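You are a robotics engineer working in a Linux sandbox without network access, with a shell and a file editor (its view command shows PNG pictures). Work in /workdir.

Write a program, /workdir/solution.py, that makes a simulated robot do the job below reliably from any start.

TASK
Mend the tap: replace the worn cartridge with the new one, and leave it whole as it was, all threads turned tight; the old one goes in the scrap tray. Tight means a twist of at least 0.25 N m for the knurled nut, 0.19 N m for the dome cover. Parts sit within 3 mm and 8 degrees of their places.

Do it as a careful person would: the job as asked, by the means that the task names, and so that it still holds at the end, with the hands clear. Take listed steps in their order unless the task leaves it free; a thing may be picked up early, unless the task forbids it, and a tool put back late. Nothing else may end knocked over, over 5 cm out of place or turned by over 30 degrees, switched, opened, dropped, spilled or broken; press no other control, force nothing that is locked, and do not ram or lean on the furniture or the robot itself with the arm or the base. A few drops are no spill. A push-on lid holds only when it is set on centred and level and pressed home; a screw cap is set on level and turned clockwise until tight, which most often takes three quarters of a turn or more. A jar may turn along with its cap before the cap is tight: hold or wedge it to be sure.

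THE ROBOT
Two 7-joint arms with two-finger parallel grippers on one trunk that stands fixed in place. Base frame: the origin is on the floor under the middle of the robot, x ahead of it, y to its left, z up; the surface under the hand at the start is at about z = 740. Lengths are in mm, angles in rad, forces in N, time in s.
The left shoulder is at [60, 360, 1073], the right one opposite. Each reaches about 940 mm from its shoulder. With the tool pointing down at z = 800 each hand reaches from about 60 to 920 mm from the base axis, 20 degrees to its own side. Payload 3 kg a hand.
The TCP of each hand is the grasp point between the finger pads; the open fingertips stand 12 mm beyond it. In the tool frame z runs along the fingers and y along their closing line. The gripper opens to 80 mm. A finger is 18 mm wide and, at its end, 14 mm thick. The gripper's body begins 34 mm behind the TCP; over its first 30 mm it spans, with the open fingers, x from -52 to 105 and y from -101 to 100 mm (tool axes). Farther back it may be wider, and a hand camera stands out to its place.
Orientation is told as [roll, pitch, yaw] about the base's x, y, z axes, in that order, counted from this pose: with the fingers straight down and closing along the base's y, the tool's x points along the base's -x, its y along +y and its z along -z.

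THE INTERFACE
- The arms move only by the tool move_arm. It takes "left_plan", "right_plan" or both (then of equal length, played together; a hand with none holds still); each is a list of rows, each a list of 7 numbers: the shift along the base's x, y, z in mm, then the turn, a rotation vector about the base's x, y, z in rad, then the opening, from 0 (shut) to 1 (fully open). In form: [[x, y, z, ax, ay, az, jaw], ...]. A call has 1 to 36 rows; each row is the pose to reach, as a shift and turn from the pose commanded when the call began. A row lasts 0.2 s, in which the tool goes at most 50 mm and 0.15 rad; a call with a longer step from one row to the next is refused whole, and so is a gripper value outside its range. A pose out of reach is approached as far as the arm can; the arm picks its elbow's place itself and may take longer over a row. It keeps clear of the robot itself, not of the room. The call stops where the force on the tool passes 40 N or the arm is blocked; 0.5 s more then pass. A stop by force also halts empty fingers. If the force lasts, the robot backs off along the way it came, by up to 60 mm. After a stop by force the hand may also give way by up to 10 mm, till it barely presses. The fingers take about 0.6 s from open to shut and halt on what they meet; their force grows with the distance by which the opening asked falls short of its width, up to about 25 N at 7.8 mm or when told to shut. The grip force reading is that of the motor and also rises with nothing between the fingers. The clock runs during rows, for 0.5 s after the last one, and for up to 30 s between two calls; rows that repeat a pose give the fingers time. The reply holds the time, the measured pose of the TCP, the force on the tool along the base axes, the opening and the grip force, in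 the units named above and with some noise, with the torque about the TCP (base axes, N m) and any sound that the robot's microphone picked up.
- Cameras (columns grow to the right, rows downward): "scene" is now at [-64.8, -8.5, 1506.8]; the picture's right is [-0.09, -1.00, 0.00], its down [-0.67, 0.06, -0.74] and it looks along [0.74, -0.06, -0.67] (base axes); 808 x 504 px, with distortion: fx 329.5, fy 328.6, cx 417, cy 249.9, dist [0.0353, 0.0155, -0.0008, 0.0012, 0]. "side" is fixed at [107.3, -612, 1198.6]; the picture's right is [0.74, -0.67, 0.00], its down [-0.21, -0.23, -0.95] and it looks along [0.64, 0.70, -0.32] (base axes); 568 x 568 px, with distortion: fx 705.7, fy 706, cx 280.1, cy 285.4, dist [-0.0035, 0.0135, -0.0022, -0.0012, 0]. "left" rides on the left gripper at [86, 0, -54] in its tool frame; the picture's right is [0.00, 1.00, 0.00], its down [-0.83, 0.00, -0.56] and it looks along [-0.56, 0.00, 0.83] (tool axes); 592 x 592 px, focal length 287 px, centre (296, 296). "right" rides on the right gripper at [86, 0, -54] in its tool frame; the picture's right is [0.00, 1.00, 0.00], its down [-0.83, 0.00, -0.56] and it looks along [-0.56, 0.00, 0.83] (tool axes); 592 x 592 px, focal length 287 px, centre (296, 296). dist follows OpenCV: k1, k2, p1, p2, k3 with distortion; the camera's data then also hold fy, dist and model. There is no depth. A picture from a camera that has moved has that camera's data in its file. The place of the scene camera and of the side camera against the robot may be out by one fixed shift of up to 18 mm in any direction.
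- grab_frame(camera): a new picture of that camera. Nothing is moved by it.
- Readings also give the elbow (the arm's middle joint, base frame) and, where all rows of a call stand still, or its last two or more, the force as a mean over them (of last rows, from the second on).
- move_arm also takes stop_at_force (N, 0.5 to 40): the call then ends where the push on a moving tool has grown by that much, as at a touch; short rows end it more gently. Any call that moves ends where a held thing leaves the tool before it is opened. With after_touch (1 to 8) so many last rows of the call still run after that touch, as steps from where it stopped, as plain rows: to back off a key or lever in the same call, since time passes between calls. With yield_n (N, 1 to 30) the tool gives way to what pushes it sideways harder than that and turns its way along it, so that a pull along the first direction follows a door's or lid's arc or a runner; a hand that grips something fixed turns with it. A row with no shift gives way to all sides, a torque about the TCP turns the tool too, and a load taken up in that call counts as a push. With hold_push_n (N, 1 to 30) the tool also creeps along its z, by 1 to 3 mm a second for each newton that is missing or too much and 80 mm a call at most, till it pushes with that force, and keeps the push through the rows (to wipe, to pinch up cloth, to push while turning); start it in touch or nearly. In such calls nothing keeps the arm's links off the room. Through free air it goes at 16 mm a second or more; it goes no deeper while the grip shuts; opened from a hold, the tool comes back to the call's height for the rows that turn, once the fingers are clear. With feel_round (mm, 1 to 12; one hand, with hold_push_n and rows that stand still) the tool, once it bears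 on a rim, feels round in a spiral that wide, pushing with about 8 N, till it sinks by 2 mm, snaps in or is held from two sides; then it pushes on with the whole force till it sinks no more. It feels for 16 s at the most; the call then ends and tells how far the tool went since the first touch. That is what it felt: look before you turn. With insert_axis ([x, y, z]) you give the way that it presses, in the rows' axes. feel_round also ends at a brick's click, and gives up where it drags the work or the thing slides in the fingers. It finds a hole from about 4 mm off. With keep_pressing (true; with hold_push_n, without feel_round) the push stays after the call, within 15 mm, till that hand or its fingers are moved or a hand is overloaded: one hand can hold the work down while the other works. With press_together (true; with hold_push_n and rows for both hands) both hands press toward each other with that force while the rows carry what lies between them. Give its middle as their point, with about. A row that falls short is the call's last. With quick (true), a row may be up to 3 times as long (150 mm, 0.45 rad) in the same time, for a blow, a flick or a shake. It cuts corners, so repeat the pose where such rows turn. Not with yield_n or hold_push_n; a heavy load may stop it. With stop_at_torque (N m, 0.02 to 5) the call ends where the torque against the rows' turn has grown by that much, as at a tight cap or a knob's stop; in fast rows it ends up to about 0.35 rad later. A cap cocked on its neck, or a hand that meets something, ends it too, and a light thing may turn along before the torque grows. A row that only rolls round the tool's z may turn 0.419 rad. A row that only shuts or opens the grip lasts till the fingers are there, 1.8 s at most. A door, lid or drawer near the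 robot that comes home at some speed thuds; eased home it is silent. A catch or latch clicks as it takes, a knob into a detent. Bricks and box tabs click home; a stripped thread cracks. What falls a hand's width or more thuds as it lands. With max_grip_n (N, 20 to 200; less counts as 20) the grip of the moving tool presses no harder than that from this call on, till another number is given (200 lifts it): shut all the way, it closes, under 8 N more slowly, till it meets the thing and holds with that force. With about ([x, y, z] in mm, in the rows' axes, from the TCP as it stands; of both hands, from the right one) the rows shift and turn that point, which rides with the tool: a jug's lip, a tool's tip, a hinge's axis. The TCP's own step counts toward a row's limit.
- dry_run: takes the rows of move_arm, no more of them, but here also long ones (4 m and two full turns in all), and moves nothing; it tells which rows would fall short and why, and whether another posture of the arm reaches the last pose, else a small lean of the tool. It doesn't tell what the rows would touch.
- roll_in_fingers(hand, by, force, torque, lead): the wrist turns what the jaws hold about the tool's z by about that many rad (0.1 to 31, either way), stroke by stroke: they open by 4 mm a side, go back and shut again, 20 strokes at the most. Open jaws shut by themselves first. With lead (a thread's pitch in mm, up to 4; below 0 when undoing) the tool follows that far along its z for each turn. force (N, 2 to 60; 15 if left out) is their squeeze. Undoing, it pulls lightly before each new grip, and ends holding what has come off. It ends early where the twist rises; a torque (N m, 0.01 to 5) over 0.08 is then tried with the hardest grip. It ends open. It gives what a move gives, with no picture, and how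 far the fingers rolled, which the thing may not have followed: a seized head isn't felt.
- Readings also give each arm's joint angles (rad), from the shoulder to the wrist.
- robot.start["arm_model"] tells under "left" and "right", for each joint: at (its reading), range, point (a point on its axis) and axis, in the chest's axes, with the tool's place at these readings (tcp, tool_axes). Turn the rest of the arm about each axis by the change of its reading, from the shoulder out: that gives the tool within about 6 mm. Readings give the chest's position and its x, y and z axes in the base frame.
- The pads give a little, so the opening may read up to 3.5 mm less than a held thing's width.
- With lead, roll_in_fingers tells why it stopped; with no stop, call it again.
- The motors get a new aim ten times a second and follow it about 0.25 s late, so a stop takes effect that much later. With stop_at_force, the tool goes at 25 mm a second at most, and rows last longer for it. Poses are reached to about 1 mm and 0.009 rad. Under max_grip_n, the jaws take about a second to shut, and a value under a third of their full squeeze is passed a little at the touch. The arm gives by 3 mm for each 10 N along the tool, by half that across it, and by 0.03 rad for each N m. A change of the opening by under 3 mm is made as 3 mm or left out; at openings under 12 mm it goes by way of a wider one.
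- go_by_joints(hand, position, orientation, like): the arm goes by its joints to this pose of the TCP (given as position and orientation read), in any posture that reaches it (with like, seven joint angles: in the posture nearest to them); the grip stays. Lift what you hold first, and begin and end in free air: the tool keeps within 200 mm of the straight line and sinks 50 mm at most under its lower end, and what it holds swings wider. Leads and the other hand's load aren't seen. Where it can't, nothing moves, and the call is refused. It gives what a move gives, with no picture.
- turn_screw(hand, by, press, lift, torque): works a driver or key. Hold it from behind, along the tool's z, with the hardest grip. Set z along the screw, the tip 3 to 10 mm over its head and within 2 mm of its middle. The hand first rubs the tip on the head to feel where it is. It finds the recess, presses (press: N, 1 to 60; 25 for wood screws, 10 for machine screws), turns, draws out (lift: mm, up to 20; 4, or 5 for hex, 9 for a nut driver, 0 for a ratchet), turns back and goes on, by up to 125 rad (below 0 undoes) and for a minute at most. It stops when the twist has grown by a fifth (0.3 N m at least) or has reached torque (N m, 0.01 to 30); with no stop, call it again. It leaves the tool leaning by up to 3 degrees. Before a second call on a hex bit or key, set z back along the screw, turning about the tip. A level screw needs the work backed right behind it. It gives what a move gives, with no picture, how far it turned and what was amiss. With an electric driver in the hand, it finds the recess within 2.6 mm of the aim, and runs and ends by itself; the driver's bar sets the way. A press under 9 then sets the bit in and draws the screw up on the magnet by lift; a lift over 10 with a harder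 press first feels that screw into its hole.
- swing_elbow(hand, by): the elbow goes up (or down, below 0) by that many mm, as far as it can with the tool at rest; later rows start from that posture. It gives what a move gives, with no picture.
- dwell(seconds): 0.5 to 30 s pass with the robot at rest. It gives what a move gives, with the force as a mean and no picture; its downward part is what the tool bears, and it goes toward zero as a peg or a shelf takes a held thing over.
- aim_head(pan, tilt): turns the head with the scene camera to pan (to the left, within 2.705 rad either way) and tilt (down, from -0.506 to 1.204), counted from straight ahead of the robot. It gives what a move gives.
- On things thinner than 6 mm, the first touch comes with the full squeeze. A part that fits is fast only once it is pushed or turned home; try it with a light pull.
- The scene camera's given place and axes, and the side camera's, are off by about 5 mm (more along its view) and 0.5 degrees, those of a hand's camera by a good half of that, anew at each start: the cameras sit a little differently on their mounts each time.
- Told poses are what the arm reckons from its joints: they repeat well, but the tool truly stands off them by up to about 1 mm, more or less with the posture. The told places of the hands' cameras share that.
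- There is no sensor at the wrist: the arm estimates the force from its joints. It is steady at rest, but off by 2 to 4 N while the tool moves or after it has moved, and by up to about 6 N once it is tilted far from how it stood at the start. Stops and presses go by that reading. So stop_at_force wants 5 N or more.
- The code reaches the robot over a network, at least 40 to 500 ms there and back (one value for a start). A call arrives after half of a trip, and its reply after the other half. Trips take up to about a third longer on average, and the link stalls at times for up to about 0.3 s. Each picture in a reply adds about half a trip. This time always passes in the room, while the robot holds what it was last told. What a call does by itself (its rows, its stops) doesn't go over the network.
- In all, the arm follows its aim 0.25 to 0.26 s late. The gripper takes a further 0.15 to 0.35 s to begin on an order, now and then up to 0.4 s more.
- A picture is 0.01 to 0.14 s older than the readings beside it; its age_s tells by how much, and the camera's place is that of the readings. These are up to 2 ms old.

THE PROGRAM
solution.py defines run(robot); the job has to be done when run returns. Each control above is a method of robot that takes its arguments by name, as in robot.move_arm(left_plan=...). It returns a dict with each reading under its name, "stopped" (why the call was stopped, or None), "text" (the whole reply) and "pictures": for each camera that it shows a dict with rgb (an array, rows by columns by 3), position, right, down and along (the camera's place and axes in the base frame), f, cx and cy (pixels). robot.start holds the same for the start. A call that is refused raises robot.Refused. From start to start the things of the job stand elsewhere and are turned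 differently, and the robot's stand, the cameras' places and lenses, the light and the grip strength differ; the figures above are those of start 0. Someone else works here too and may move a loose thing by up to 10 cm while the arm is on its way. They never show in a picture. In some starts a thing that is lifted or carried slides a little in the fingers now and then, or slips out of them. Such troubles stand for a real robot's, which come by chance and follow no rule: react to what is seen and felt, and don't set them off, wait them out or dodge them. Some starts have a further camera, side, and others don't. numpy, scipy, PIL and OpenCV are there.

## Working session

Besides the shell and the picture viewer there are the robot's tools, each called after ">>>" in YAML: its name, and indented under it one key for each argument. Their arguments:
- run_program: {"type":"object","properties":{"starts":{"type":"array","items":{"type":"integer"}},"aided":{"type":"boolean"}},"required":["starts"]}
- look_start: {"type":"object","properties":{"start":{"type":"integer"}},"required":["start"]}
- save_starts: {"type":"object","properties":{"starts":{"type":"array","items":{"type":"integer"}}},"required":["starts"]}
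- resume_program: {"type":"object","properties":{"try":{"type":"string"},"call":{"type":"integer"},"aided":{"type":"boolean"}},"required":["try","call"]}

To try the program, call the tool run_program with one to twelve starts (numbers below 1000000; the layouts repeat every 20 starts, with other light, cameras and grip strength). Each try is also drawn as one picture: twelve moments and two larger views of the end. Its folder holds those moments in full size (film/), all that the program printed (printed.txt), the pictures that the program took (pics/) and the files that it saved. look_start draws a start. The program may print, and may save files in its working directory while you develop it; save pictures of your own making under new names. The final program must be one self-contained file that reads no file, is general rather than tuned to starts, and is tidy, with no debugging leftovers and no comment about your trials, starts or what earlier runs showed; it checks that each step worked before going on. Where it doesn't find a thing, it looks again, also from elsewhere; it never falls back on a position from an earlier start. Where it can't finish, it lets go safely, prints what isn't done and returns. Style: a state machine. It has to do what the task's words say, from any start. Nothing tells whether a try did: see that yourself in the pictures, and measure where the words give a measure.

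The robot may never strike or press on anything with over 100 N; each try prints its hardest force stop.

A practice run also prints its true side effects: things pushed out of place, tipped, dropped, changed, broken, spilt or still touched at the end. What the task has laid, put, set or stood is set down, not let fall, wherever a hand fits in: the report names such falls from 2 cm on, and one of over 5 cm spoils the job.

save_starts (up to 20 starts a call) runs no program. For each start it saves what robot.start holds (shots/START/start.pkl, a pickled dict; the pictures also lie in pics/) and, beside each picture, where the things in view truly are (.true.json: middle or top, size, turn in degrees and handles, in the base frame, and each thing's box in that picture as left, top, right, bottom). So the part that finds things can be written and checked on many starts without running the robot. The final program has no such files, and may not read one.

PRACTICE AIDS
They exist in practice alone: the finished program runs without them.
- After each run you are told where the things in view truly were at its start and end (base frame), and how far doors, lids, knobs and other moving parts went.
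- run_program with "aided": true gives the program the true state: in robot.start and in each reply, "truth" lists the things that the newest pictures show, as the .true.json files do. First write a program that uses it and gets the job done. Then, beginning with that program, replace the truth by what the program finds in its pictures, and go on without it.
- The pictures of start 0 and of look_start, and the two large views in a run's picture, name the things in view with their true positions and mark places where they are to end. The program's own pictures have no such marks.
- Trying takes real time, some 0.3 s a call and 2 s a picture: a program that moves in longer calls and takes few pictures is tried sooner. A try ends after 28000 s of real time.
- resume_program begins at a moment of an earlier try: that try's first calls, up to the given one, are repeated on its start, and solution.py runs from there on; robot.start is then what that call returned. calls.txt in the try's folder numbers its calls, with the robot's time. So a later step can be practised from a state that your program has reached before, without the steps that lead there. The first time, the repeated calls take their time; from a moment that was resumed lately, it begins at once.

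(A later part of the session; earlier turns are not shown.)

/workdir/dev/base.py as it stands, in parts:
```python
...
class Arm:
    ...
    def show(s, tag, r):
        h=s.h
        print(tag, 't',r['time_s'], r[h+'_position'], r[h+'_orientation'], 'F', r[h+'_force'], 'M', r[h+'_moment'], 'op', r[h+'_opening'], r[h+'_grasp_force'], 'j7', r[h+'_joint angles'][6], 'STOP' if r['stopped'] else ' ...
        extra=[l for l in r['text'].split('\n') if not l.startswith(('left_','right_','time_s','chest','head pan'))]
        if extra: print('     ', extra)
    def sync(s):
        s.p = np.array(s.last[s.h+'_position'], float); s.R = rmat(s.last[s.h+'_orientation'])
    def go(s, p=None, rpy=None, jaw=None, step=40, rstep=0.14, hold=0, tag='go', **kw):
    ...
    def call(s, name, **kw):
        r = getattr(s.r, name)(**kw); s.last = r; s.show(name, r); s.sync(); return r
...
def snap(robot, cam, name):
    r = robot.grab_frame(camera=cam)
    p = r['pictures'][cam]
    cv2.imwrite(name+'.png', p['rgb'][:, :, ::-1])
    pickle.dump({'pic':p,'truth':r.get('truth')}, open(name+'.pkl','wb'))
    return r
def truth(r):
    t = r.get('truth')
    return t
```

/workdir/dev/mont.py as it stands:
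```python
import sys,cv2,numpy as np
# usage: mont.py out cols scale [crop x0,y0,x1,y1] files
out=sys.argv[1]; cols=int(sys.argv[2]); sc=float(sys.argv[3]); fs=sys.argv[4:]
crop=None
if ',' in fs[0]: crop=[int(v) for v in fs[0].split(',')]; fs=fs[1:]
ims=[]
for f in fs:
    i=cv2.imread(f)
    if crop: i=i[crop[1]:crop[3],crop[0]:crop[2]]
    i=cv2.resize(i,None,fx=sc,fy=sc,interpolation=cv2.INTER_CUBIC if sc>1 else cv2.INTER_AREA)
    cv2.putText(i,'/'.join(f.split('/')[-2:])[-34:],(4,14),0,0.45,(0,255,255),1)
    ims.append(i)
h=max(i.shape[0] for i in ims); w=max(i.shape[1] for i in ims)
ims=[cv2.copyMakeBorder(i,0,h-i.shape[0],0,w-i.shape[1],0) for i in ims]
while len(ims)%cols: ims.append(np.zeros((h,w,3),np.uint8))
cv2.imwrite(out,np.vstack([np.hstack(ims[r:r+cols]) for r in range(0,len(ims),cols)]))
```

View /workdir/v/leaf.png

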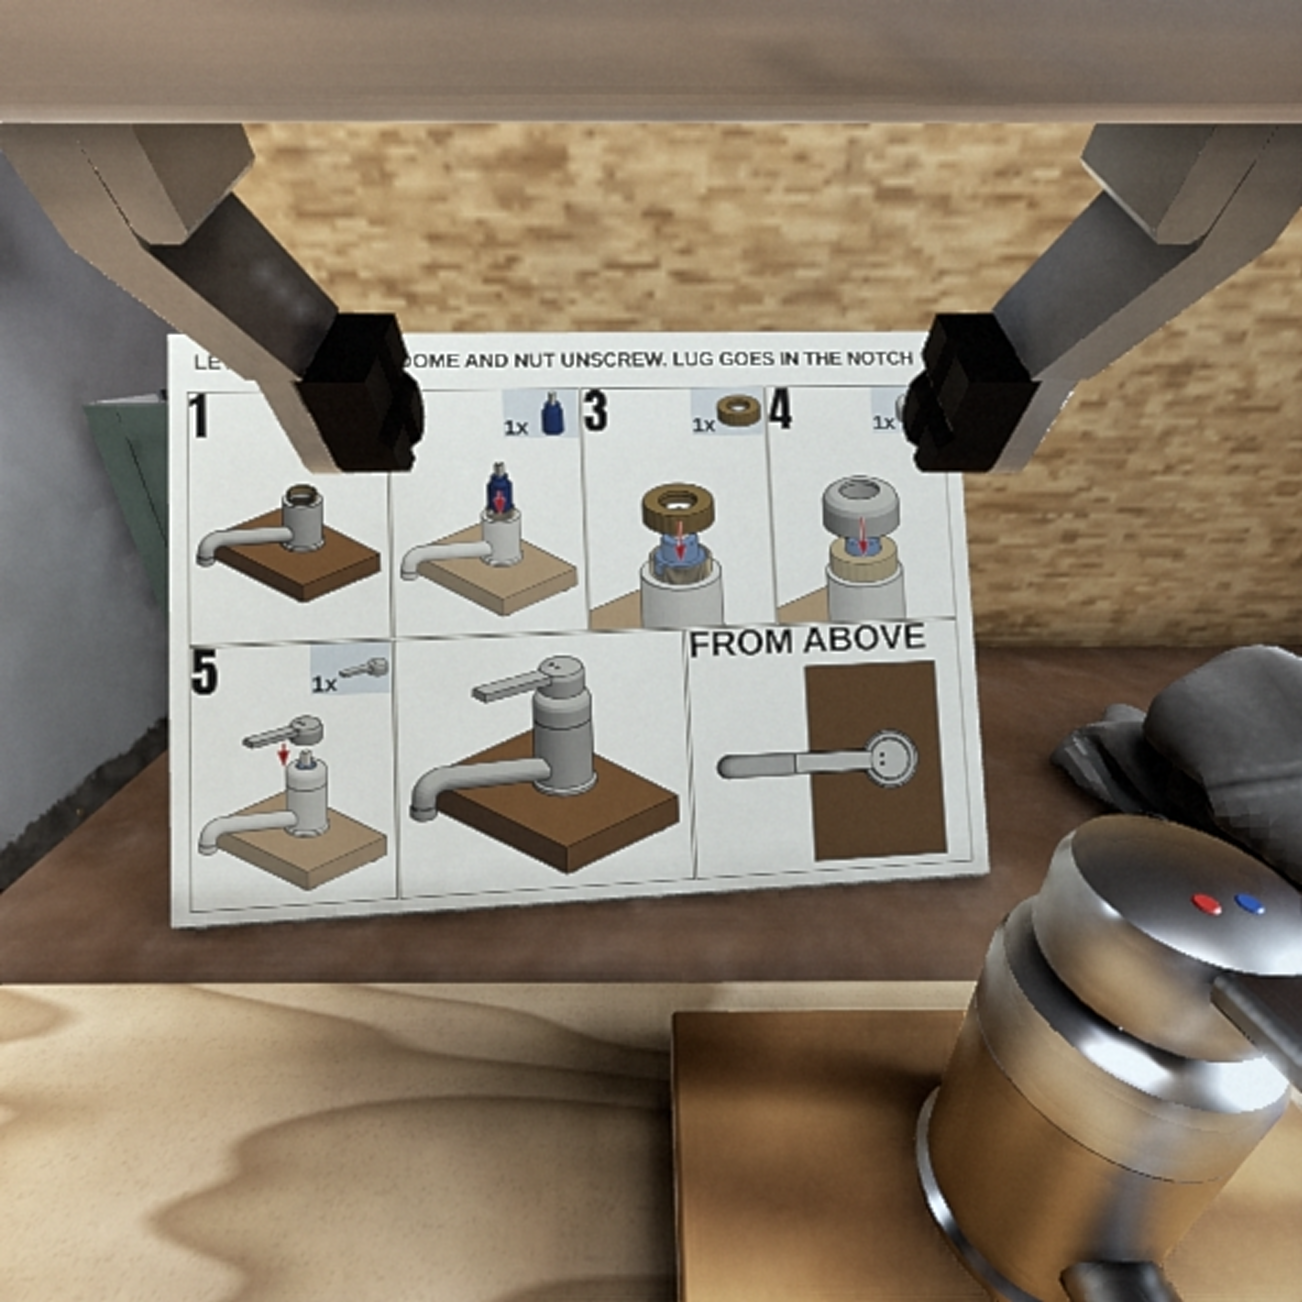

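View /workdir/v/m.png

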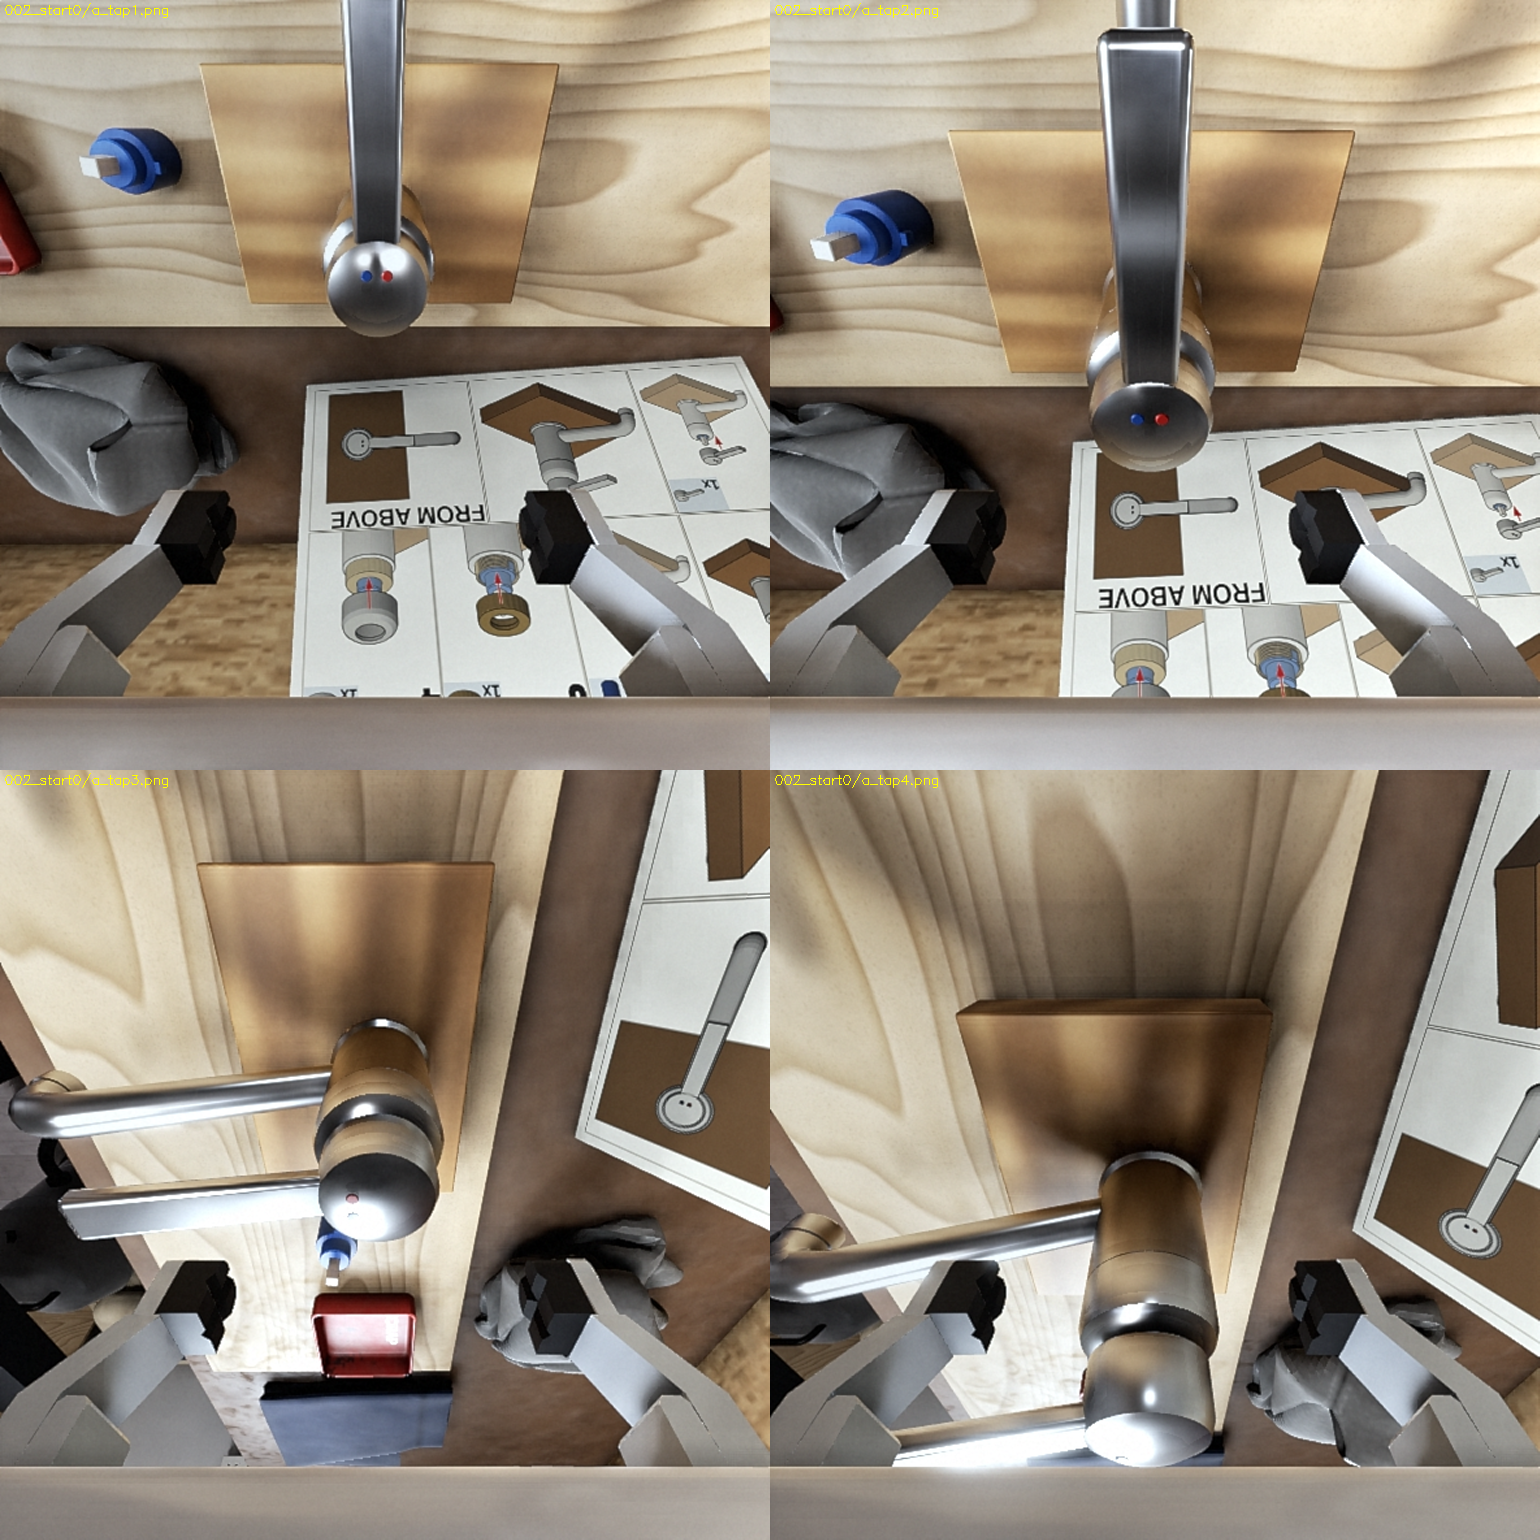

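View /workdir/v/m2.png

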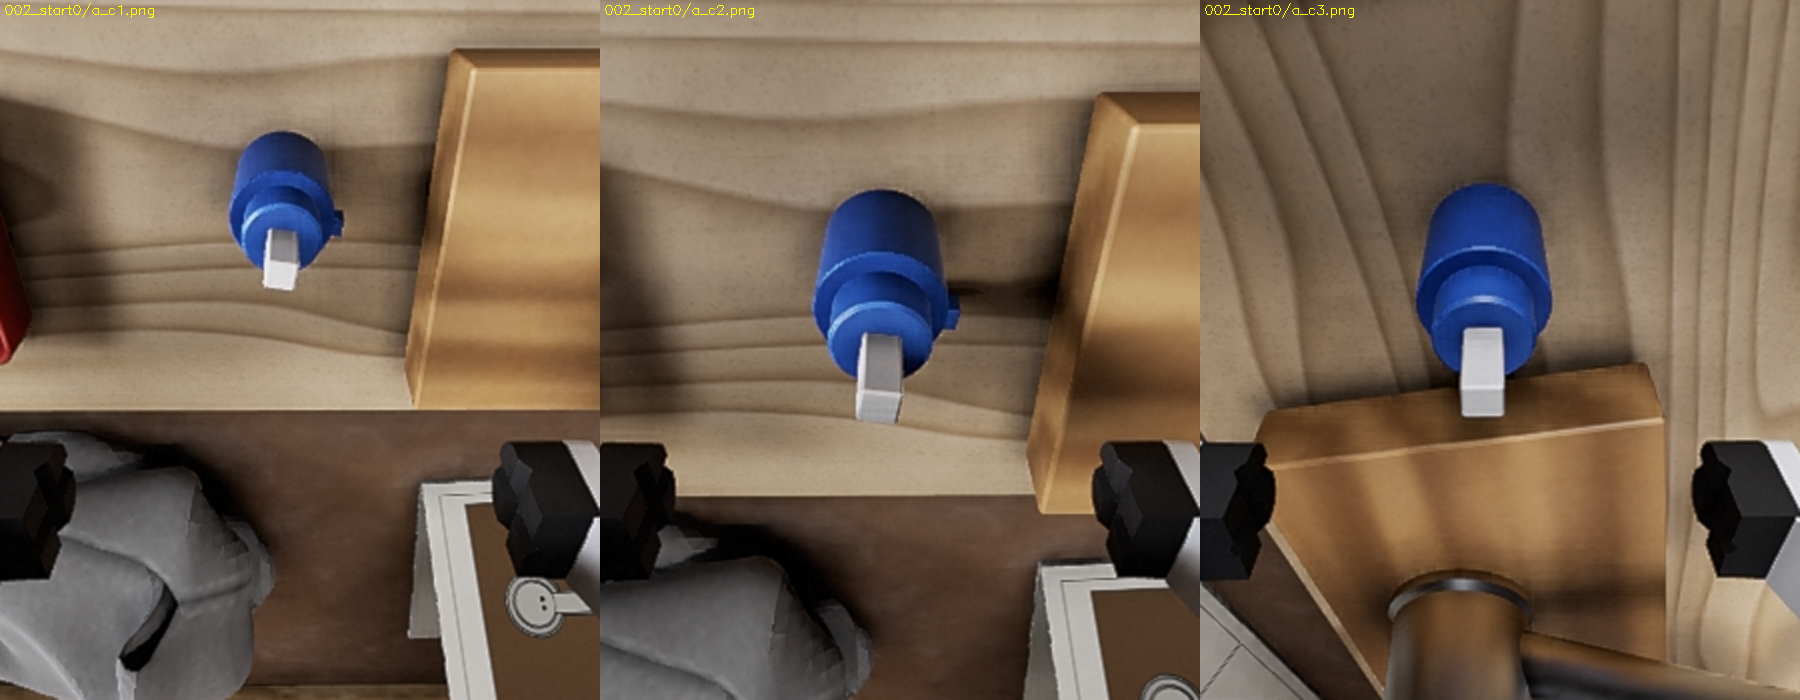

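```bash
cd /workdir; python3 - <<'E'
s=open('dev/base.py').read()
s=s.replace("if not l.startswith(('left_','right_','time_s','chest','head pan'))]","if not l.startswith(('left_','right_','time_s','chest','head pan','left joints','right joints'))]")
s=s.replace('''def truth(r):
    t = r.get('truth')
    return t
''','''def truth(r, names=('cartridge','dome','lever','nut')):
    for t in r.get('truth') or []:
        if any(n in t['name'] for n in names): print('      T', {k:v for k,v in t.items() if k!='box'})
''')
open('dev/base.py','w').write(s)
E
cat > dev/e2.py <<'E'
def run(robot):
    L, R = Arm(robot,'left'), Arm(robot,'right')
    X,Y=690,95
    L.go([X,Y,960],[0,0,0],jaw=0.85); 
    L.go([X,Y,900],step=20)
    L.go(jaw=0,hold=2); r=snap(robot,'left','b_grip'); truth(r)
    for z in (903,906,909,912,916,920,930):
        r=L.go([X,Y,z],step=2,tag='pull')
    r=snap(robot,'left','b_pulled'); truth(r)
    L.go([X,Y,960]); 
    L.go([X,Y+250,960]); 
    L.go([X,Y+250,790]);  r=snap(robot,'left','b_lever_low'); truth(r)
    L.go([X,Y+250,755],step=5,stop_at_force=6);  r=snap(robot,'left','b_lever_down'); truth(r)
    L.go(jaw=0.85,hold=2);  r=snap(robot,'left','b_lever_open'); truth(r)
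    L.go([X,Y+250,960]); r=snap(robot,'left','b_lever_left'); truth(r)
    L.go([X,Y,960],jaw=1); r=snap(robot,'left','b_dome1'); truth(r)
    L.go([X+60,Y,960]); r=snap(robot,'left','b_dome2'); truth(r)
    L.go([X,Y,920]); r=snap(robot,'left','b_dome3'); truth(r)
    L.go([X,Y,872],step=20); r=snap(robot,'left','b_dome4'); truth(r)
    r=L.call('roll_in_fingers',hand='left',by=-12,force=30,lead=-2); print(r['text'])
    r=snap(robot,'left','b_dome5'); truth(r)
    r=snap(robot,'side','b_dome5s'); truth(r)
E
cat dev/base.py dev/e2.py > solution.py
```

```text
(no output)
```

>>> run_program:
  starts: [0]
  aided: true

```text
start 0: the program ran to its end; ended at 117 s after 33 calls; force stops 0; side effects: none; picture: runs/003_start0/film.png
truly, at the start (base frame, mm): new cartridge middle [652.0, -59.0, 788.0], turned 171.0 degrees; dome cover middle [690.0, 95.0, 869.0], turned -90.0 degrees; mixer lever middle [651.0, 95.0, 902.0], turned -90.0 degrees; scrap top [670.0, -235.0, 756.0], turned -90.0 degrees; scrap tray middle [670.0, -235.0, 766.0], turned -90.0 degrees; grey work shorts middle [899.0, -179.0, 773.0], its own corners (two of the hem, then the upper outer ends) [[853.0, -169.0, 741.0], [862.0, -298.0, 741.0], [966.0, -298.0, 746.0], [992.0, -149.0, 742.0]], the middle of its top edge [919.0, -255.0, 741.0], 18% lying open; old mixer tap middle [626.0, 95.0, 810.0], turned -90.0 degrees; tap kit board middle [620.0, 95.0, 746.0], turned -90.0 degrees
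truly, at the end (base frame, mm): new cartridge middle [652.0, -59.0, 788.0], turned 171.0 degrees; knurled nut middle [690.0, 95.0, 865.0], turned -90.0 degrees; dome cover middle [690.0, 95.0, 871.0], turned -122.0 degrees; mixer lever middle [652.0, 345.0, 769.0], turned -90.0 degrees; worn cartridge middle [689.0, 95.0, 866.0], turned -90.0 degrees; scrap top [670.0, -235.0, 756.0], turned -90.0 degrees; old mixer tap middle [626.0, 95.0, 810.0], turned -90.0 degrees; tap kit board middle [620.0, 95.0, 746.0], turned -90.0 degrees; tap leaflet middle [927.0, 237.0, 873.0], turned -85.0 degrees; scrap tray middle [670.0, -235.0, 766.0], turned -90.0 degrees; grey work shorts middle [899.0, -179.0, 773.0], its own corners (two of the hem, then the upper outer ends) [[853.0, -169.0, 741.0], [862.0, -298.0, 741.0], [966.0, -298.0, 746.0], [992.0, -149.0, 742.0]], the middle of its top edge [919.0, -255.0, 741.0], 18% lying open

roll_in_fingers t 115.2 [689.7, 95.2, 875.6] [-0.003, 0.0, -0.571] F [0.0, 0.3, 1.1] M [-0.01, -0.02, 0.11] op 69.6 0.1 j7 -0.106  
      ['fingers rolled: -12.008', 'strokes: 7']
time_s: 115.2
left_position: [689.7, 95.2, 875.6]
left_orientation: [-0.003, 0.0, -0.571]
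left_force: [0.0, 0.3, 1.1]
left_mean force: [-0.06, 0.21, 0.98]
left_moment: [-0.01, -0.02, 0.11]
left_opening: 69.6
left_grasp_force: 0.1
left_joint angles: [0.269, 0.644, 0.148, 1.663, -0.113, 0.845, -0.106]
left_elbow: [302.9, 279.9, 1277.0]
right_position: [648.8, -214.8, 1112.1]
right_orientation: [0.0, 0.0, 0.0]
right_force: [-1.5, -0.6, -0.3]
right_mean force: [-1.51, -0.6, -0.3]
right_moment: [0.09, -0.08, 0.14]
right_opening: 79.9
right_grasp_force: 0.1
right_joint angles: [0.164, 0.152, 0.082, 1.768, -0.014, 1.222, 0.251]
right_elbow: [186.0, -332.1, 1372.8]
chest position: [-0.1, 0.1, 1073.0]
chest axes: [[1.0, 0.0, 0.0], [0.0, 1.0, 0.0], [0.0, 0.0, 1.0]]
head pan, tilt: [-0.086, 0.735]
fingers rolled: -12.008
strokes: 7
      T {'name': 'new cartridge', 'centre': [652.0, -59.0, 788.0], 'size': [35.0, 38.0, 72.0], 'yaw': 171.0, 'tilt': 0, 'foot_top_z': [752.0, 824.0]}
      T {'name': 'knurled nut', 'centre': [690.0, 95.0, 865.0], 'size': [49.0, 49.0, 14.0], 'yaw': -90.0, 'tilt': 0, 'foot_top_z': [858.0, 872.0]}
      T {'name': 'dome cover', 'centre': [690.0, 95.0, 871.0], 'size': [55.0, 55.0, 25.0], 'yaw': -122.0, 'tilt': 0, 'foot_top_z': [859.0, 884.0]}
      T {'name': 'mixer lever', 'centre': [652.0, 345.0, 769.0], 'size': [44.0, 123.0, 34.0], 'yaw': -90.0, 'tilt': 0, 'foot_top_z': [752.0, 786.0]}
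      T {'name': 'worn cartridge', 'centre': [689.0, 95.0, 866.0], 'size': [35.0, 38.0, 72.0], 'yaw': -90.0, 'tilt': 0, 'foot_top_z': [830.0, 902.0]}
      T {'name': 'new cartridge', 'centre': [652.0, -59.0, 788.0], 'size': [35.0, 38.0, 72.0], 'yaw': 171.0, 'tilt': 0, 'foot_top_z': [752.0, 824.0]}
      T {'name': 'knurled nut', 'centre': [690.0, 95.0, 865.0], 'size': [49.0, 49.0, 14.0], 'yaw': -90.0, 'tilt': 0, 'foot_top_z': [858.0, 872.0]}
      T {'name': 'dome cover', 'centre': [690.0, 95.0, 871.0], 'size': [55.0, 55.0, 25.0], 'yaw': -122.0, 'tilt': 0, 'foot_top_z': [859.0, 884.0]}
      T {'name': 'mixer lever', 'centre': [652.0, 345.0, 769.0], 'size': [44.0, 123.0, 34.0], 'yaw': -90.0, 'tilt': 0, 'foot_top_z': [752.0, 786.0]}
      T {'name': 'worn cartridge', 'centre': [689.0, 95.0, 866.0], 'size': [35.0, 38.0, 72.0], 'yaw': -90.0, 'tilt': 0, 'foot_top_z': [830.0, 902.0]}
```

```bash
cd /workdir; d=runs/003_start0; grep -v "new cartridge\|^left_\|^right_" $d/printed.txt | cut -c1-220 | awk '!(/ T / && seen[$0]++)' | head -60; python3 dev/mont.py v/m.png 3 1 $d/b_grip.png $d/b_pulled.png $d/b_lever_open.png $d/b_lever_left.png $d/b_dome[1235].png $d/b_dome5s.png
```

```text
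go t 2.4 [690.1, 94.9, 960.6] [0.002, 0.002, 0.0] F [-0.5, 0.9, 1.1] M [-0.29, -0.03, -0.02] op 68.1 0.1 j7 0.461  
go t 4.1 [689.5, 94.8, 900.5] [0.0, 0.0, 0.0] F [-0.3, 0.0, -0.1] M [-0.18, 0.01, 0.15] op 68.1 0.1 j7 0.469  
go t 6.0 [689.6, 95.3, 900.4] [0.002, 0.0, 0.0] F [0.4, -0.2, -0.7] M [-0.12, 0.06, 0.18] op 43.7 25.0 j7 0.469  
      T {'name': 'dome cover', 'centre': [690.0, 95.0, 869.0], 'size': [55.0, 55.0, 25.0], 'yaw': -90.0, 'tilt': 0, 'foot_top_z': [856.0, 881.0]}
      T {'name': 'mixer lever', 'centre': [651.0, 95.0, 902.0], 'size': [44.0, 123.0, 34.0], 'yaw': -90.0, 'tilt': 0, 'foot_top_z': [885.0, 919.0]}
pull t 8.2 [689.6, 95.3, 900.4] [0.002, 0.0, 0.0] F [1.2, -0.7, -5.3] M [-0.15, 0.03, 0.18] op 43.7 24.7 j7 0.469  
pull t 9.6 [689.6, 95.3, 900.4] [0.0, 0.002, 0.0] F [1.3, -1.5, -13.8] M [-0.14, 0.0, 0.17] op 43.7 25.3 j7 0.469  
pull t 11.1 [690.2, 94.7, 911.4] [0.0, -0.002, 0.0] F [-6.4, 2.3, -2.6] M [-0.21, 0.01, 0.06] op 43.7 25.4 j7 0.468  
      ['heard: pop']
pull t 12.4 [690.3, 94.5, 913.8] [0.0, -0.002, 0.0] F [-5.4, 2.3, -4.0] M [-0.29, -0.02, 0.01] op 43.7 24.9 j7 0.468  
pull t 13.8 [690.0, 94.1, 916.1] [0.0, -0.002, 0.0] F [1.6, 0.4, 0.0] M [-0.24, 0.13, 0.09] op 43.7 24.6 j7 0.468  
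pull t 15.2 [689.4, 94.5, 919.4] [0.002, 0.0, 0.0] F [0.4, 0.6, -1.7] M [-0.24, -0.08, -0.07] op 43.7 24.8 j7 0.468  
pull t 17.2 [689.9, 94.6, 929.9] [0.002, 0.0, 0.0] F [1.1, -0.1, -2.0] M [-0.18, 0.03, 0.01] op 43.7 24.7 j7 0.464  
      T {'name': 'mixer lever', 'centre': [651.0, 94.0, 931.0], 'size': [44.0, 123.0, 34.0], 'yaw': -90.0, 'tilt': 0, 'foot_top_z': [914.0, 948.0]}
go t 19.2 [689.5, 94.7, 959.9] [0.002, 0.0, 0.0] F [0.6, -0.3, -1.1] M [-0.1, -0.05, -0.01] op 43.7 24.4 j7 0.459  
go t 21.6 [689.3, 345.0, 959.4] [0.0, 0.0, 0.0] F [0.0, 0.4, -0.8] M [-0.28, -0.07, 0.07] op 43.7 24.5 j7 0.045  
go t 23.6 [690.6, 345.3, 790.0] [0.002, -0.002, -0.002] F [-0.6, 0.5, -0.9] M [-0.06, 0.13, 0.08] op 43.7 25.7 j7 0.063  
      T {'name': 'mixer lever', 'centre': [651.0, 345.0, 791.0], 'size': [44.0, 123.0, 34.0], 'yaw': -90.0, 'tilt': 0, 'foot_top_z': [774.0, 808.0]}
go t 26.6 [690.5, 345.3, 767.2] [0.002, 0.0, 0.0] F [0.9, -0.5, 1.0] M [0.03, 0.21, 0.08] op 43.7 25.1 j7 0.065 STOP stopped in row 6 (left hand): the force on the tool changed by as much as was asked; the commanded pose
      ["stopped in row 6 (left hand): the force on the tool changed by as much as was asked; the commanded pose now lies on the row's line, as far along as the tool got"]
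      T {'name': 'mixer lever', 'centre': [652.0, 345.0, 769.0], 'size': [44.0, 123.0, 34.0], 'yaw': -90.0, 'tilt': 0, 'foot_top_z': [752.0, 786.0]}
go t 29.3 [690.4, 345.2, 767.2] [0.002, 0.0, 0.0] F [0.6, -0.8, 1.3] M [0.05, 0.23, 0.06] op 67.7 0.0 j7 0.065  
go t 32.0 [689.2, 345.0, 960.1] [0.002, 0.0, 0.0] F [0.8, -1.1, -0.1] M [0.05, 0.08, -0.1] op 67.7 0.0 j7 0.045  
go t 35.1 [689.0, 94.5, 959.6] [0.003, 0.0, 0.002] F [0.3, 0.6, 0.6] M [-0.27, 0.23, -0.01] op 79.5 0.1 j7 0.459  
      T {'name': 'knurled nut', 'centre': [690.0, 95.0, 865.0], 'size': [49.0, 49.0, 14.0], 'yaw': -90.0, 'tilt': 0, 'foot_top_z': [858.0, 872.0]}
      T {'name': 'worn cartridge', 'centre': [689.0, 95.0, 866.0], 'size': [35.0, 38.0, 72.0], 'yaw': -90.0, 'tilt': 0, 'foot_top_z': [830.0, 902.0]}
go t 37.1 [749.0, 95.1, 960.2] [0.002, 0.002, 0.0] F [-0.3, -0.4, 1.7] M [-0.24, 0.03, -0.02] op 79.5 0.1 j7 0.417  
go t 39.2 [689.2, 94.6, 920.2] [0.002, -0.004, 0.0] F [1.6, 0.6, 0.9] M [-0.12, 0.26, -0.02] op 79.5 0.1 j7 0.461  
go t 41.5 [689.5, 95.0, 871.7] [0.002, 0.0, 0.0] F [0.1, 1.0, 1.5] M [-0.34, -0.04, -0.14] op 79.5 0.1 j7 0.466  
roll_in_fingers t 115.2 [689.7, 95.2, 875.6] [-0.003, 0.0, -0.571] F [0.0, 0.3, 1.1] M [-0.01, -0.02, 0.11] op 69.6 0.1 j7 -0.106  
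      ['fingers rolled: -12.008', 'strokes: 7']
time_s: 115.2
chest position: [-0.1, 0.1, 1073.0]
chest axes: [[1.0, 0.0, 0.0], [0.0, 1.0, 0.0], [0.0, 0.0, 1.0]]
head pan, tilt: [-0.086, 0.735]
fingers rolled: -12.008
strokes: 7
      T {'name': 'dome cover', 'centre': [690.0, 95.0, 871.0], 'size': [55.0, 55.0, 25.0], 'yaw': -122.0, 'tilt': 0, 'foot_top_z': [859.0, 884.0]}
```

View /workdir/v/m.png

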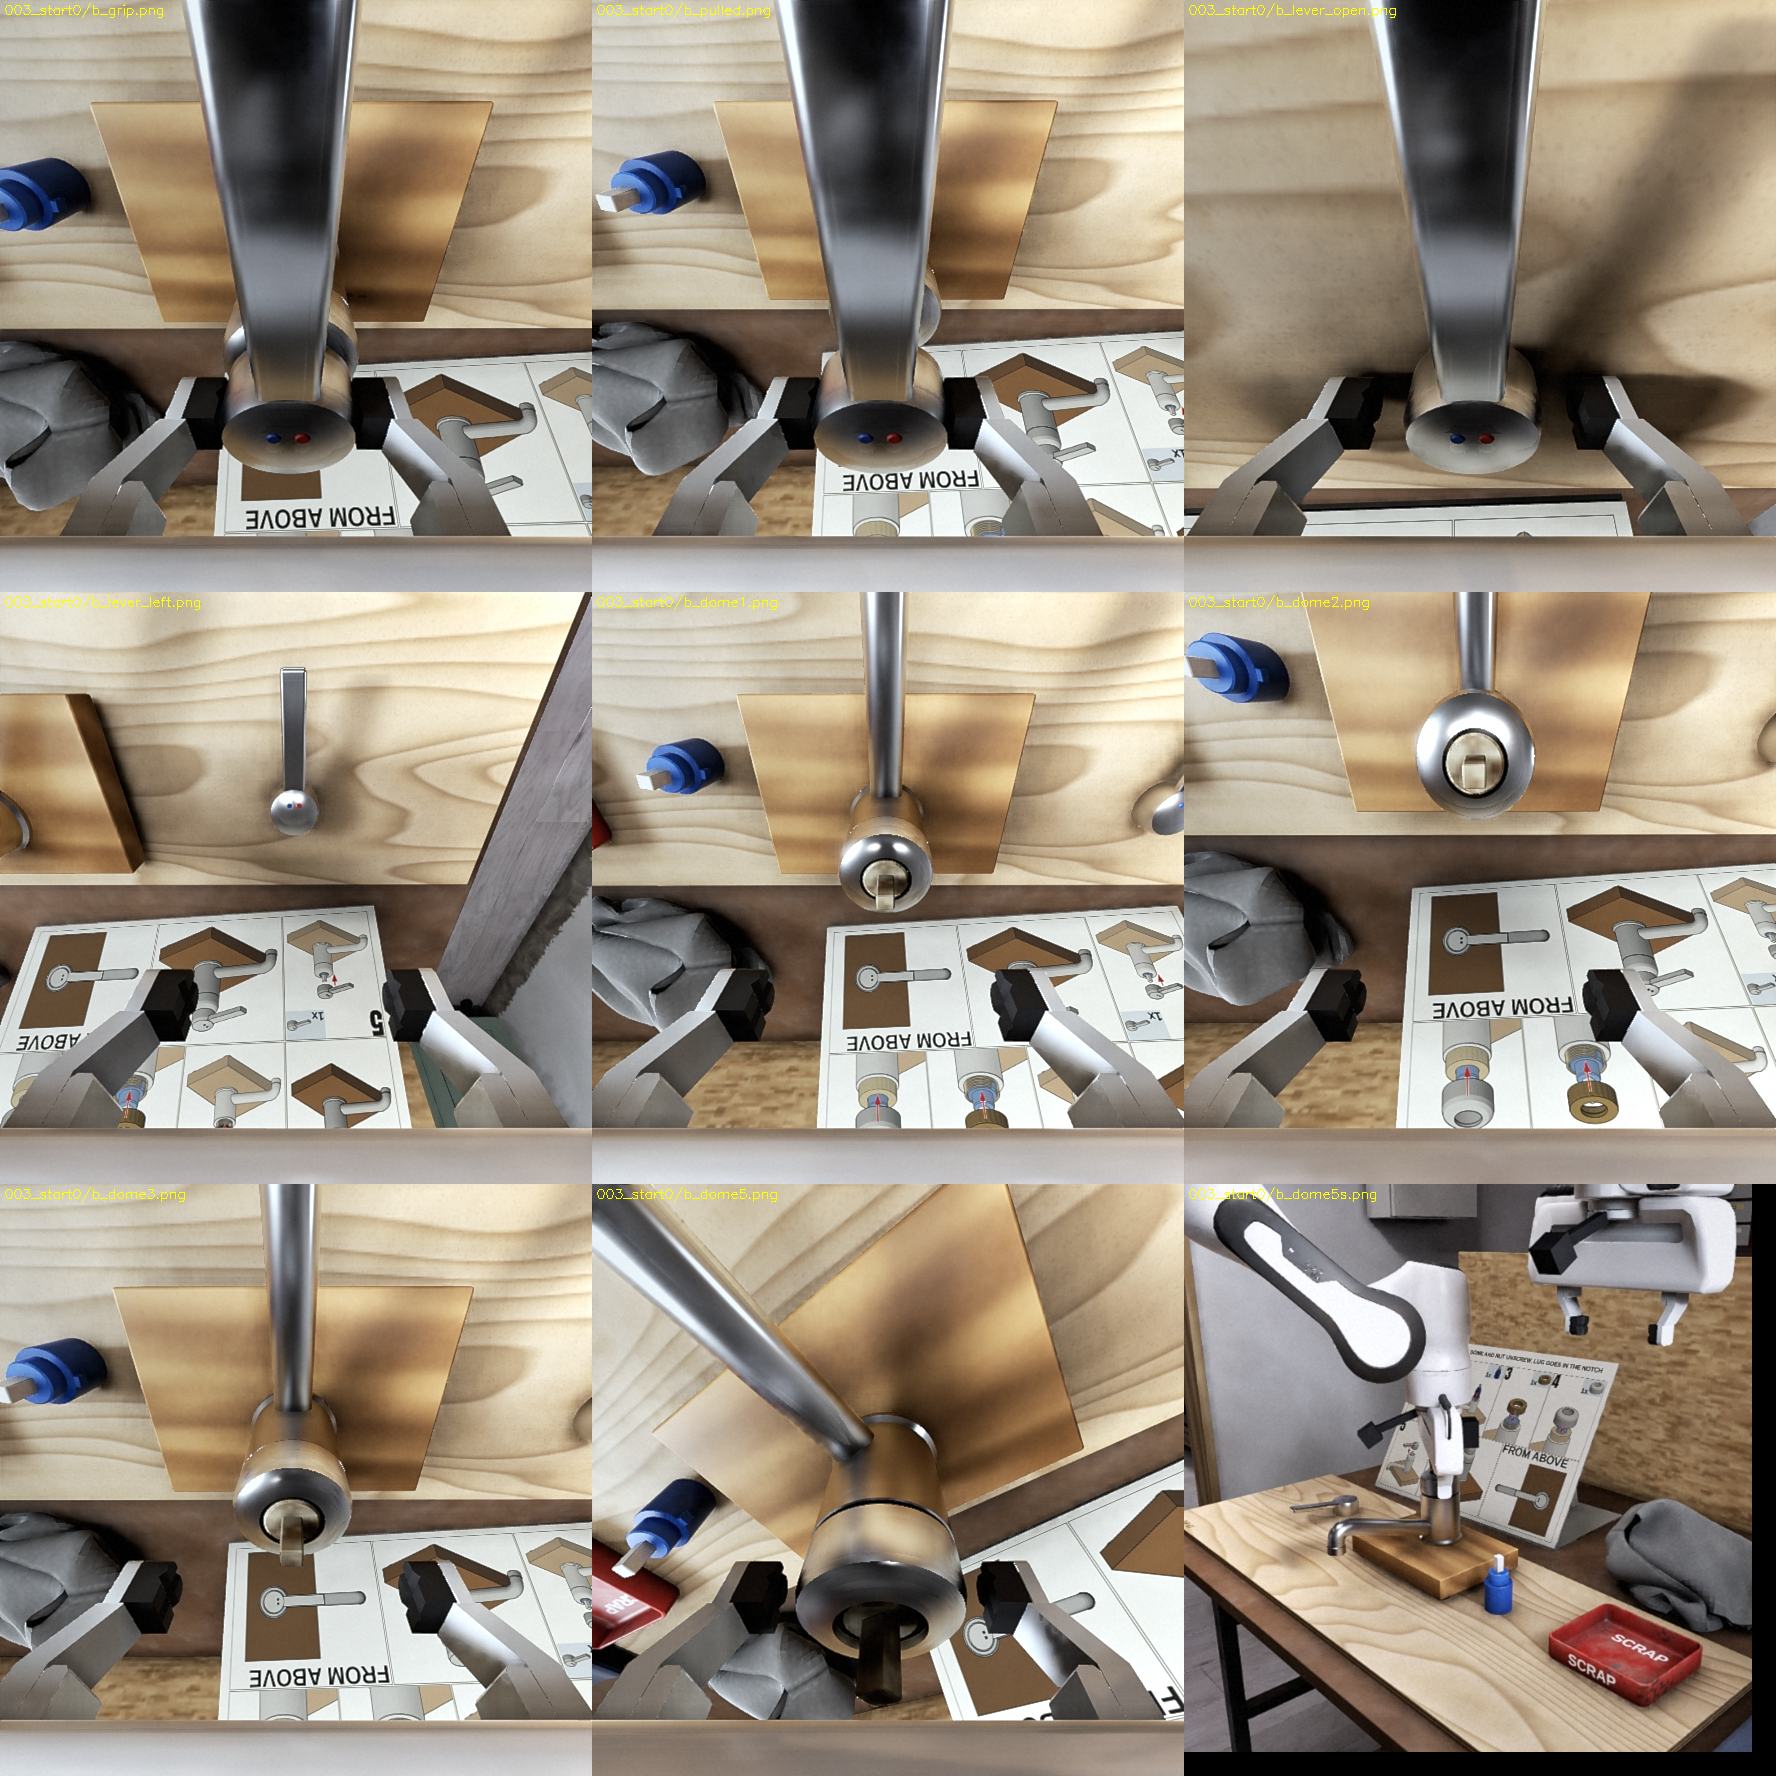

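```bash
cd /workdir; tail -5 runs/003_start0/calls.txt; cat >> dev/base.py <<'E'
def yaw_of(A): return Rot.from_matrix(A.R).as_euler('xyz')[2]
def twist(A, ang, dz=0.0, rstep=0.3, tag='twist', hold=0, **kw):
    n=max(1,int(np.ceil(abs(ang)/rstep)))
    rows=[[0,0,dz*k/n,0,0,ang*k/n,A.jaw] for k in range(1,n+1)]
    rows+= [rows[-1]]*hold
    r=A.r.move_arm(**{A.h+'_plan':rows},**kw); A.last=r; A.show(tag,r)
    A.p=A.p+[0,0,dz]; A.R=Rot.from_rotvec([0,0,ang]).as_matrix()@A.R
    if r['stopped'] or 'hold_push_n' in kw or 'yield_n' in kw: A.sync()
    return r
E
cat > dev/e3.py <<'E'
def run(robot):
    L, R = Arm(robot,'left'), Arm(robot,'right')
    X,Y=690,95
    L.p=np.array([X,Y,872.]); L.R=np.eye(3)
    L.go([X,Y,868],jaw=0.85)
    for k in range(4):
        twist(L,-2.0 if k==0 else -4,rstep=0.4)
        L.go(jaw=0,hold=1)
        for j in range(4):
            twist(L,0.2 if (k==0 and j==0) else 1.0,dz=0.24, rstep=0.1 if k==0 else 0.3)
            if k==0 and j==0: twist(L,0.8)
        r=snap(robot,'left','c_%d'%k); truth(r,('dome',))
        z=L.p[2]
        L.go([X,Y,z+3],tag='pull',hold=2)
        r=snap(robot,'left','c_%dp'%k); truth(r,('dome',))
        L.go([X,Y,z],tag='back')
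        L.go(jaw=0.85,hold=1)
        r=snap(robot,'left','c_%do'%k); truth(r,('dome',))
E
cat dev/base.py dev/e3.py > solution.py
```

```text
29 41.5 s move_arm
30 42.0 s grab_frame
31 115.2 s roll_in_fingers
32 115.7 s grab_frame
33 116.4 s grab_frame
```

>>> resume_program:
  try: "003_start0"
  call: 29
  aided: true

```text
start 0: the program ran to its end; ended at 124 s after 50 calls; force stops 0; side effects: none; picture: runs/004_start0/film.png
truly, at the start (base frame, mm): new cartridge middle [652.0, -59.0, 788.0], turned 171.0 degrees; dome cover middle [690.0, 95.0, 869.0], turned -90.0 degrees; mixer lever middle [651.0, 95.0, 902.0], turned -90.0 degrees; scrap top [670.0, -235.0, 756.0], turned -90.0 degrees; scrap tray middle [670.0, -235.0, 766.0], turned -90.0 degrees; grey work shorts middle [899.0, -179.0, 773.0], its own corners (two of the hem, then the upper outer ends) [[853.0, -169.0, 741.0], [862.0, -298.0, 741.0], [966.0, -298.0, 746.0], [992.0, -149.0, 742.0]], the middle of its top edge [919.0, -255.0, 741.0], 18% lying open; old mixer tap middle [626.0, 95.0, 810.0], turned -90.0 degrees; tap kit board middle [620.0, 95.0, 746.0], turned -90.0 degrees
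truly, at the end (base frame, mm): new cartridge middle [652.0, -59.0, 788.0], turned 171.0 degrees; dome cover middle [690.0, 95.0, 872.0], turned 106.0 degrees; mixer lever middle [652.0, 345.0, 769.0], turned -90.0 degrees; worn cartridge middle [688.0, 95.0, 866.0], turned -90.0 degrees; scrap top [670.0, -235.0, 756.0], turned -90.0 degrees; old mixer tap middle [626.0, 95.0, 810.0], turned -90.0 degrees; tap kit board middle [620.0, 95.0, 746.0], turned -90.0 degrees; tap leaflet middle [927.0, 237.0, 873.0], turned -85.0 degrees; scrap tray middle [670.0, -235.0, 766.0], turned -90.0 degrees; grey work shorts middle [899.0, -179.0, 773.0], its own corners (two of the hem, then the upper outer ends) [[853.0, -169.0, 741.0], [862.0, -298.0, 741.0], [966.0, -298.0, 746.0], [992.0, -149.0, 742.0]], the middle of its top edge [919.0, -255.0, 741.0], 18% lying open
 [3.4, 0.4, 0.0] M [-0.11, 0.18, 0.1] op 54.0 24.8 j7 1.164  
twist t 98.0 [689.3, 96.1, 870.8] [0.004, 0.0, 2.007] F [-1.0, 6.1, 1.2] M [-0.07, -0.1, 0.07] op 54.0 25.2 j7 2.073  
      T {'name': 'dome cover', 'centre': [690.0, 95.0, 871.0], 'size': [55.0, 55.0, 25.0], 'yaw': -121.0, 'tilt': 0, 'foot_top_z': [859.0, 884.0]}
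pull t 100.3 [689.3, 96.0, 870.8] [0.004, 0.0, 2.005] F [1.8, 3.3, -3.2] M [-0.07, -0.12, 0.09] op 54.0 23.8 j7 2.072  
      T {'name': 'dome cover', 'centre': [690.0, 95.0, 871.0], 'size': [55.0, 55.0, 25.0], 'yaw': -121.0, 'tilt': 0, 'foot_top_z': [859.0, 884.0]}
back t 102.2 [689.3, 96.0, 870.8] [0.004, 0.0, 2.005] F [0.4, 3.7, 0.7] M [-0.03, -0.08, 0.08] op 54.0 24.9 j7 2.072  
go t 103.9 [689.1, 94.9, 870.7] [0.004, 0.0, 2.005] F [-0.1, 0.3, 0.9] M [-0.01, 0.01, 0.06] op 68.1 0.1 j7 2.075  
      T {'name': 'dome cover', 'centre': [690.0, 95.0, 871.0], 'size': [55.0, 55.0, 25.0], 'yaw': -121.0, 'tilt': 0, 'foot_top_z': [859.0, 884.0]}
twist t 107.6 [689.2, 95.1, 870.7] [0.002, 0.0, -2.004] F [0.1, 0.3, 0.7] M [-0.09, -0.02, -0.05] op 68.1 0.0 j7 -1.585  
go t 109.9 [689.6, 95.0, 870.8] [0.0, 0.0, -2.002] F [-0.2, 0.3, 0.2] M [-0.1, -0.12, -0.01] op 54.4 25.4 j7 -1.585  
twist t 111.7 [689.4, 95.0, 871.0] [0.002, -0.002, -0.995] F [0.3, 0.3, 0.5] M [-0.05, 0.01, 0.04] op 54.4 25.5 j7 -0.658  
twist t 113.5 [689.5, 95.1, 871.1] [-0.002, 0.004, 0.003] F [1.1, 1.0, 1.2] M [-0.21, -0.03, -0.19] op 54.4 25.0 j7 0.244  
twist t 115.2 [689.9, 95.1, 870.9] [0.0, 0.001, 1.007] F [-0.1, -0.2, 1.0] M [0.02, -0.08, 0.11] op 54.4 25.1 j7 1.169  
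twist t 117.0 [689.5, 95.1, 870.9] [-0.001, 0.002, 2.0] F [1.2, 0.6, 1.1] M [0.06, 0.06, -0.06] op 54.4 24.4 j7 2.075  
      T {'name': 'dome cover', 'centre': [690.0, 94.0, 872.0], 'size': [55.0, 55.0, 25.0], 'yaw': 108.0, 'tilt': 0, 'foot_top_z': [859.0, 884.0]}
pull t 119.3 [689.4, 94.7, 874.1] [0.0, 0.003, 2.0] F [0.9, 0.1, 0.0] M [-0.04, 0.11, -0.06] op 54.4 24.7 j7 2.077  
      T {'name': 'dome cover', 'centre': [690.0, 94.0, 875.0], 'size': [55.0, 55.0, 25.0], 'yaw': 108.0, 'tilt': 0, 'foot_top_z': [862.0, 887.0]}
back t 121.2 [689.9, 94.6, 871.1] [-0.001, 0.003, 2.0] F [1.2, -1.1, 0.7] M [-0.04, 0.03, -0.05] op 54.4 24.8 j7 2.075  
go t 122.8 [689.8, 94.5, 871.1] [-0.001, 0.003, 2.0] F [0.2, -0.6, 0.9] M [-0.03, 0.04, -0.05] op 68.5 0.1 j7 2.075  
      T {'name': 'dome cover', 'centre': [690.0, 95.0, 872.0], 'size': [55.0, 55.0, 25.0], 'yaw': 106.0, 'tilt': 0, 'foot_top_z': [859.0, 884.0]}
```

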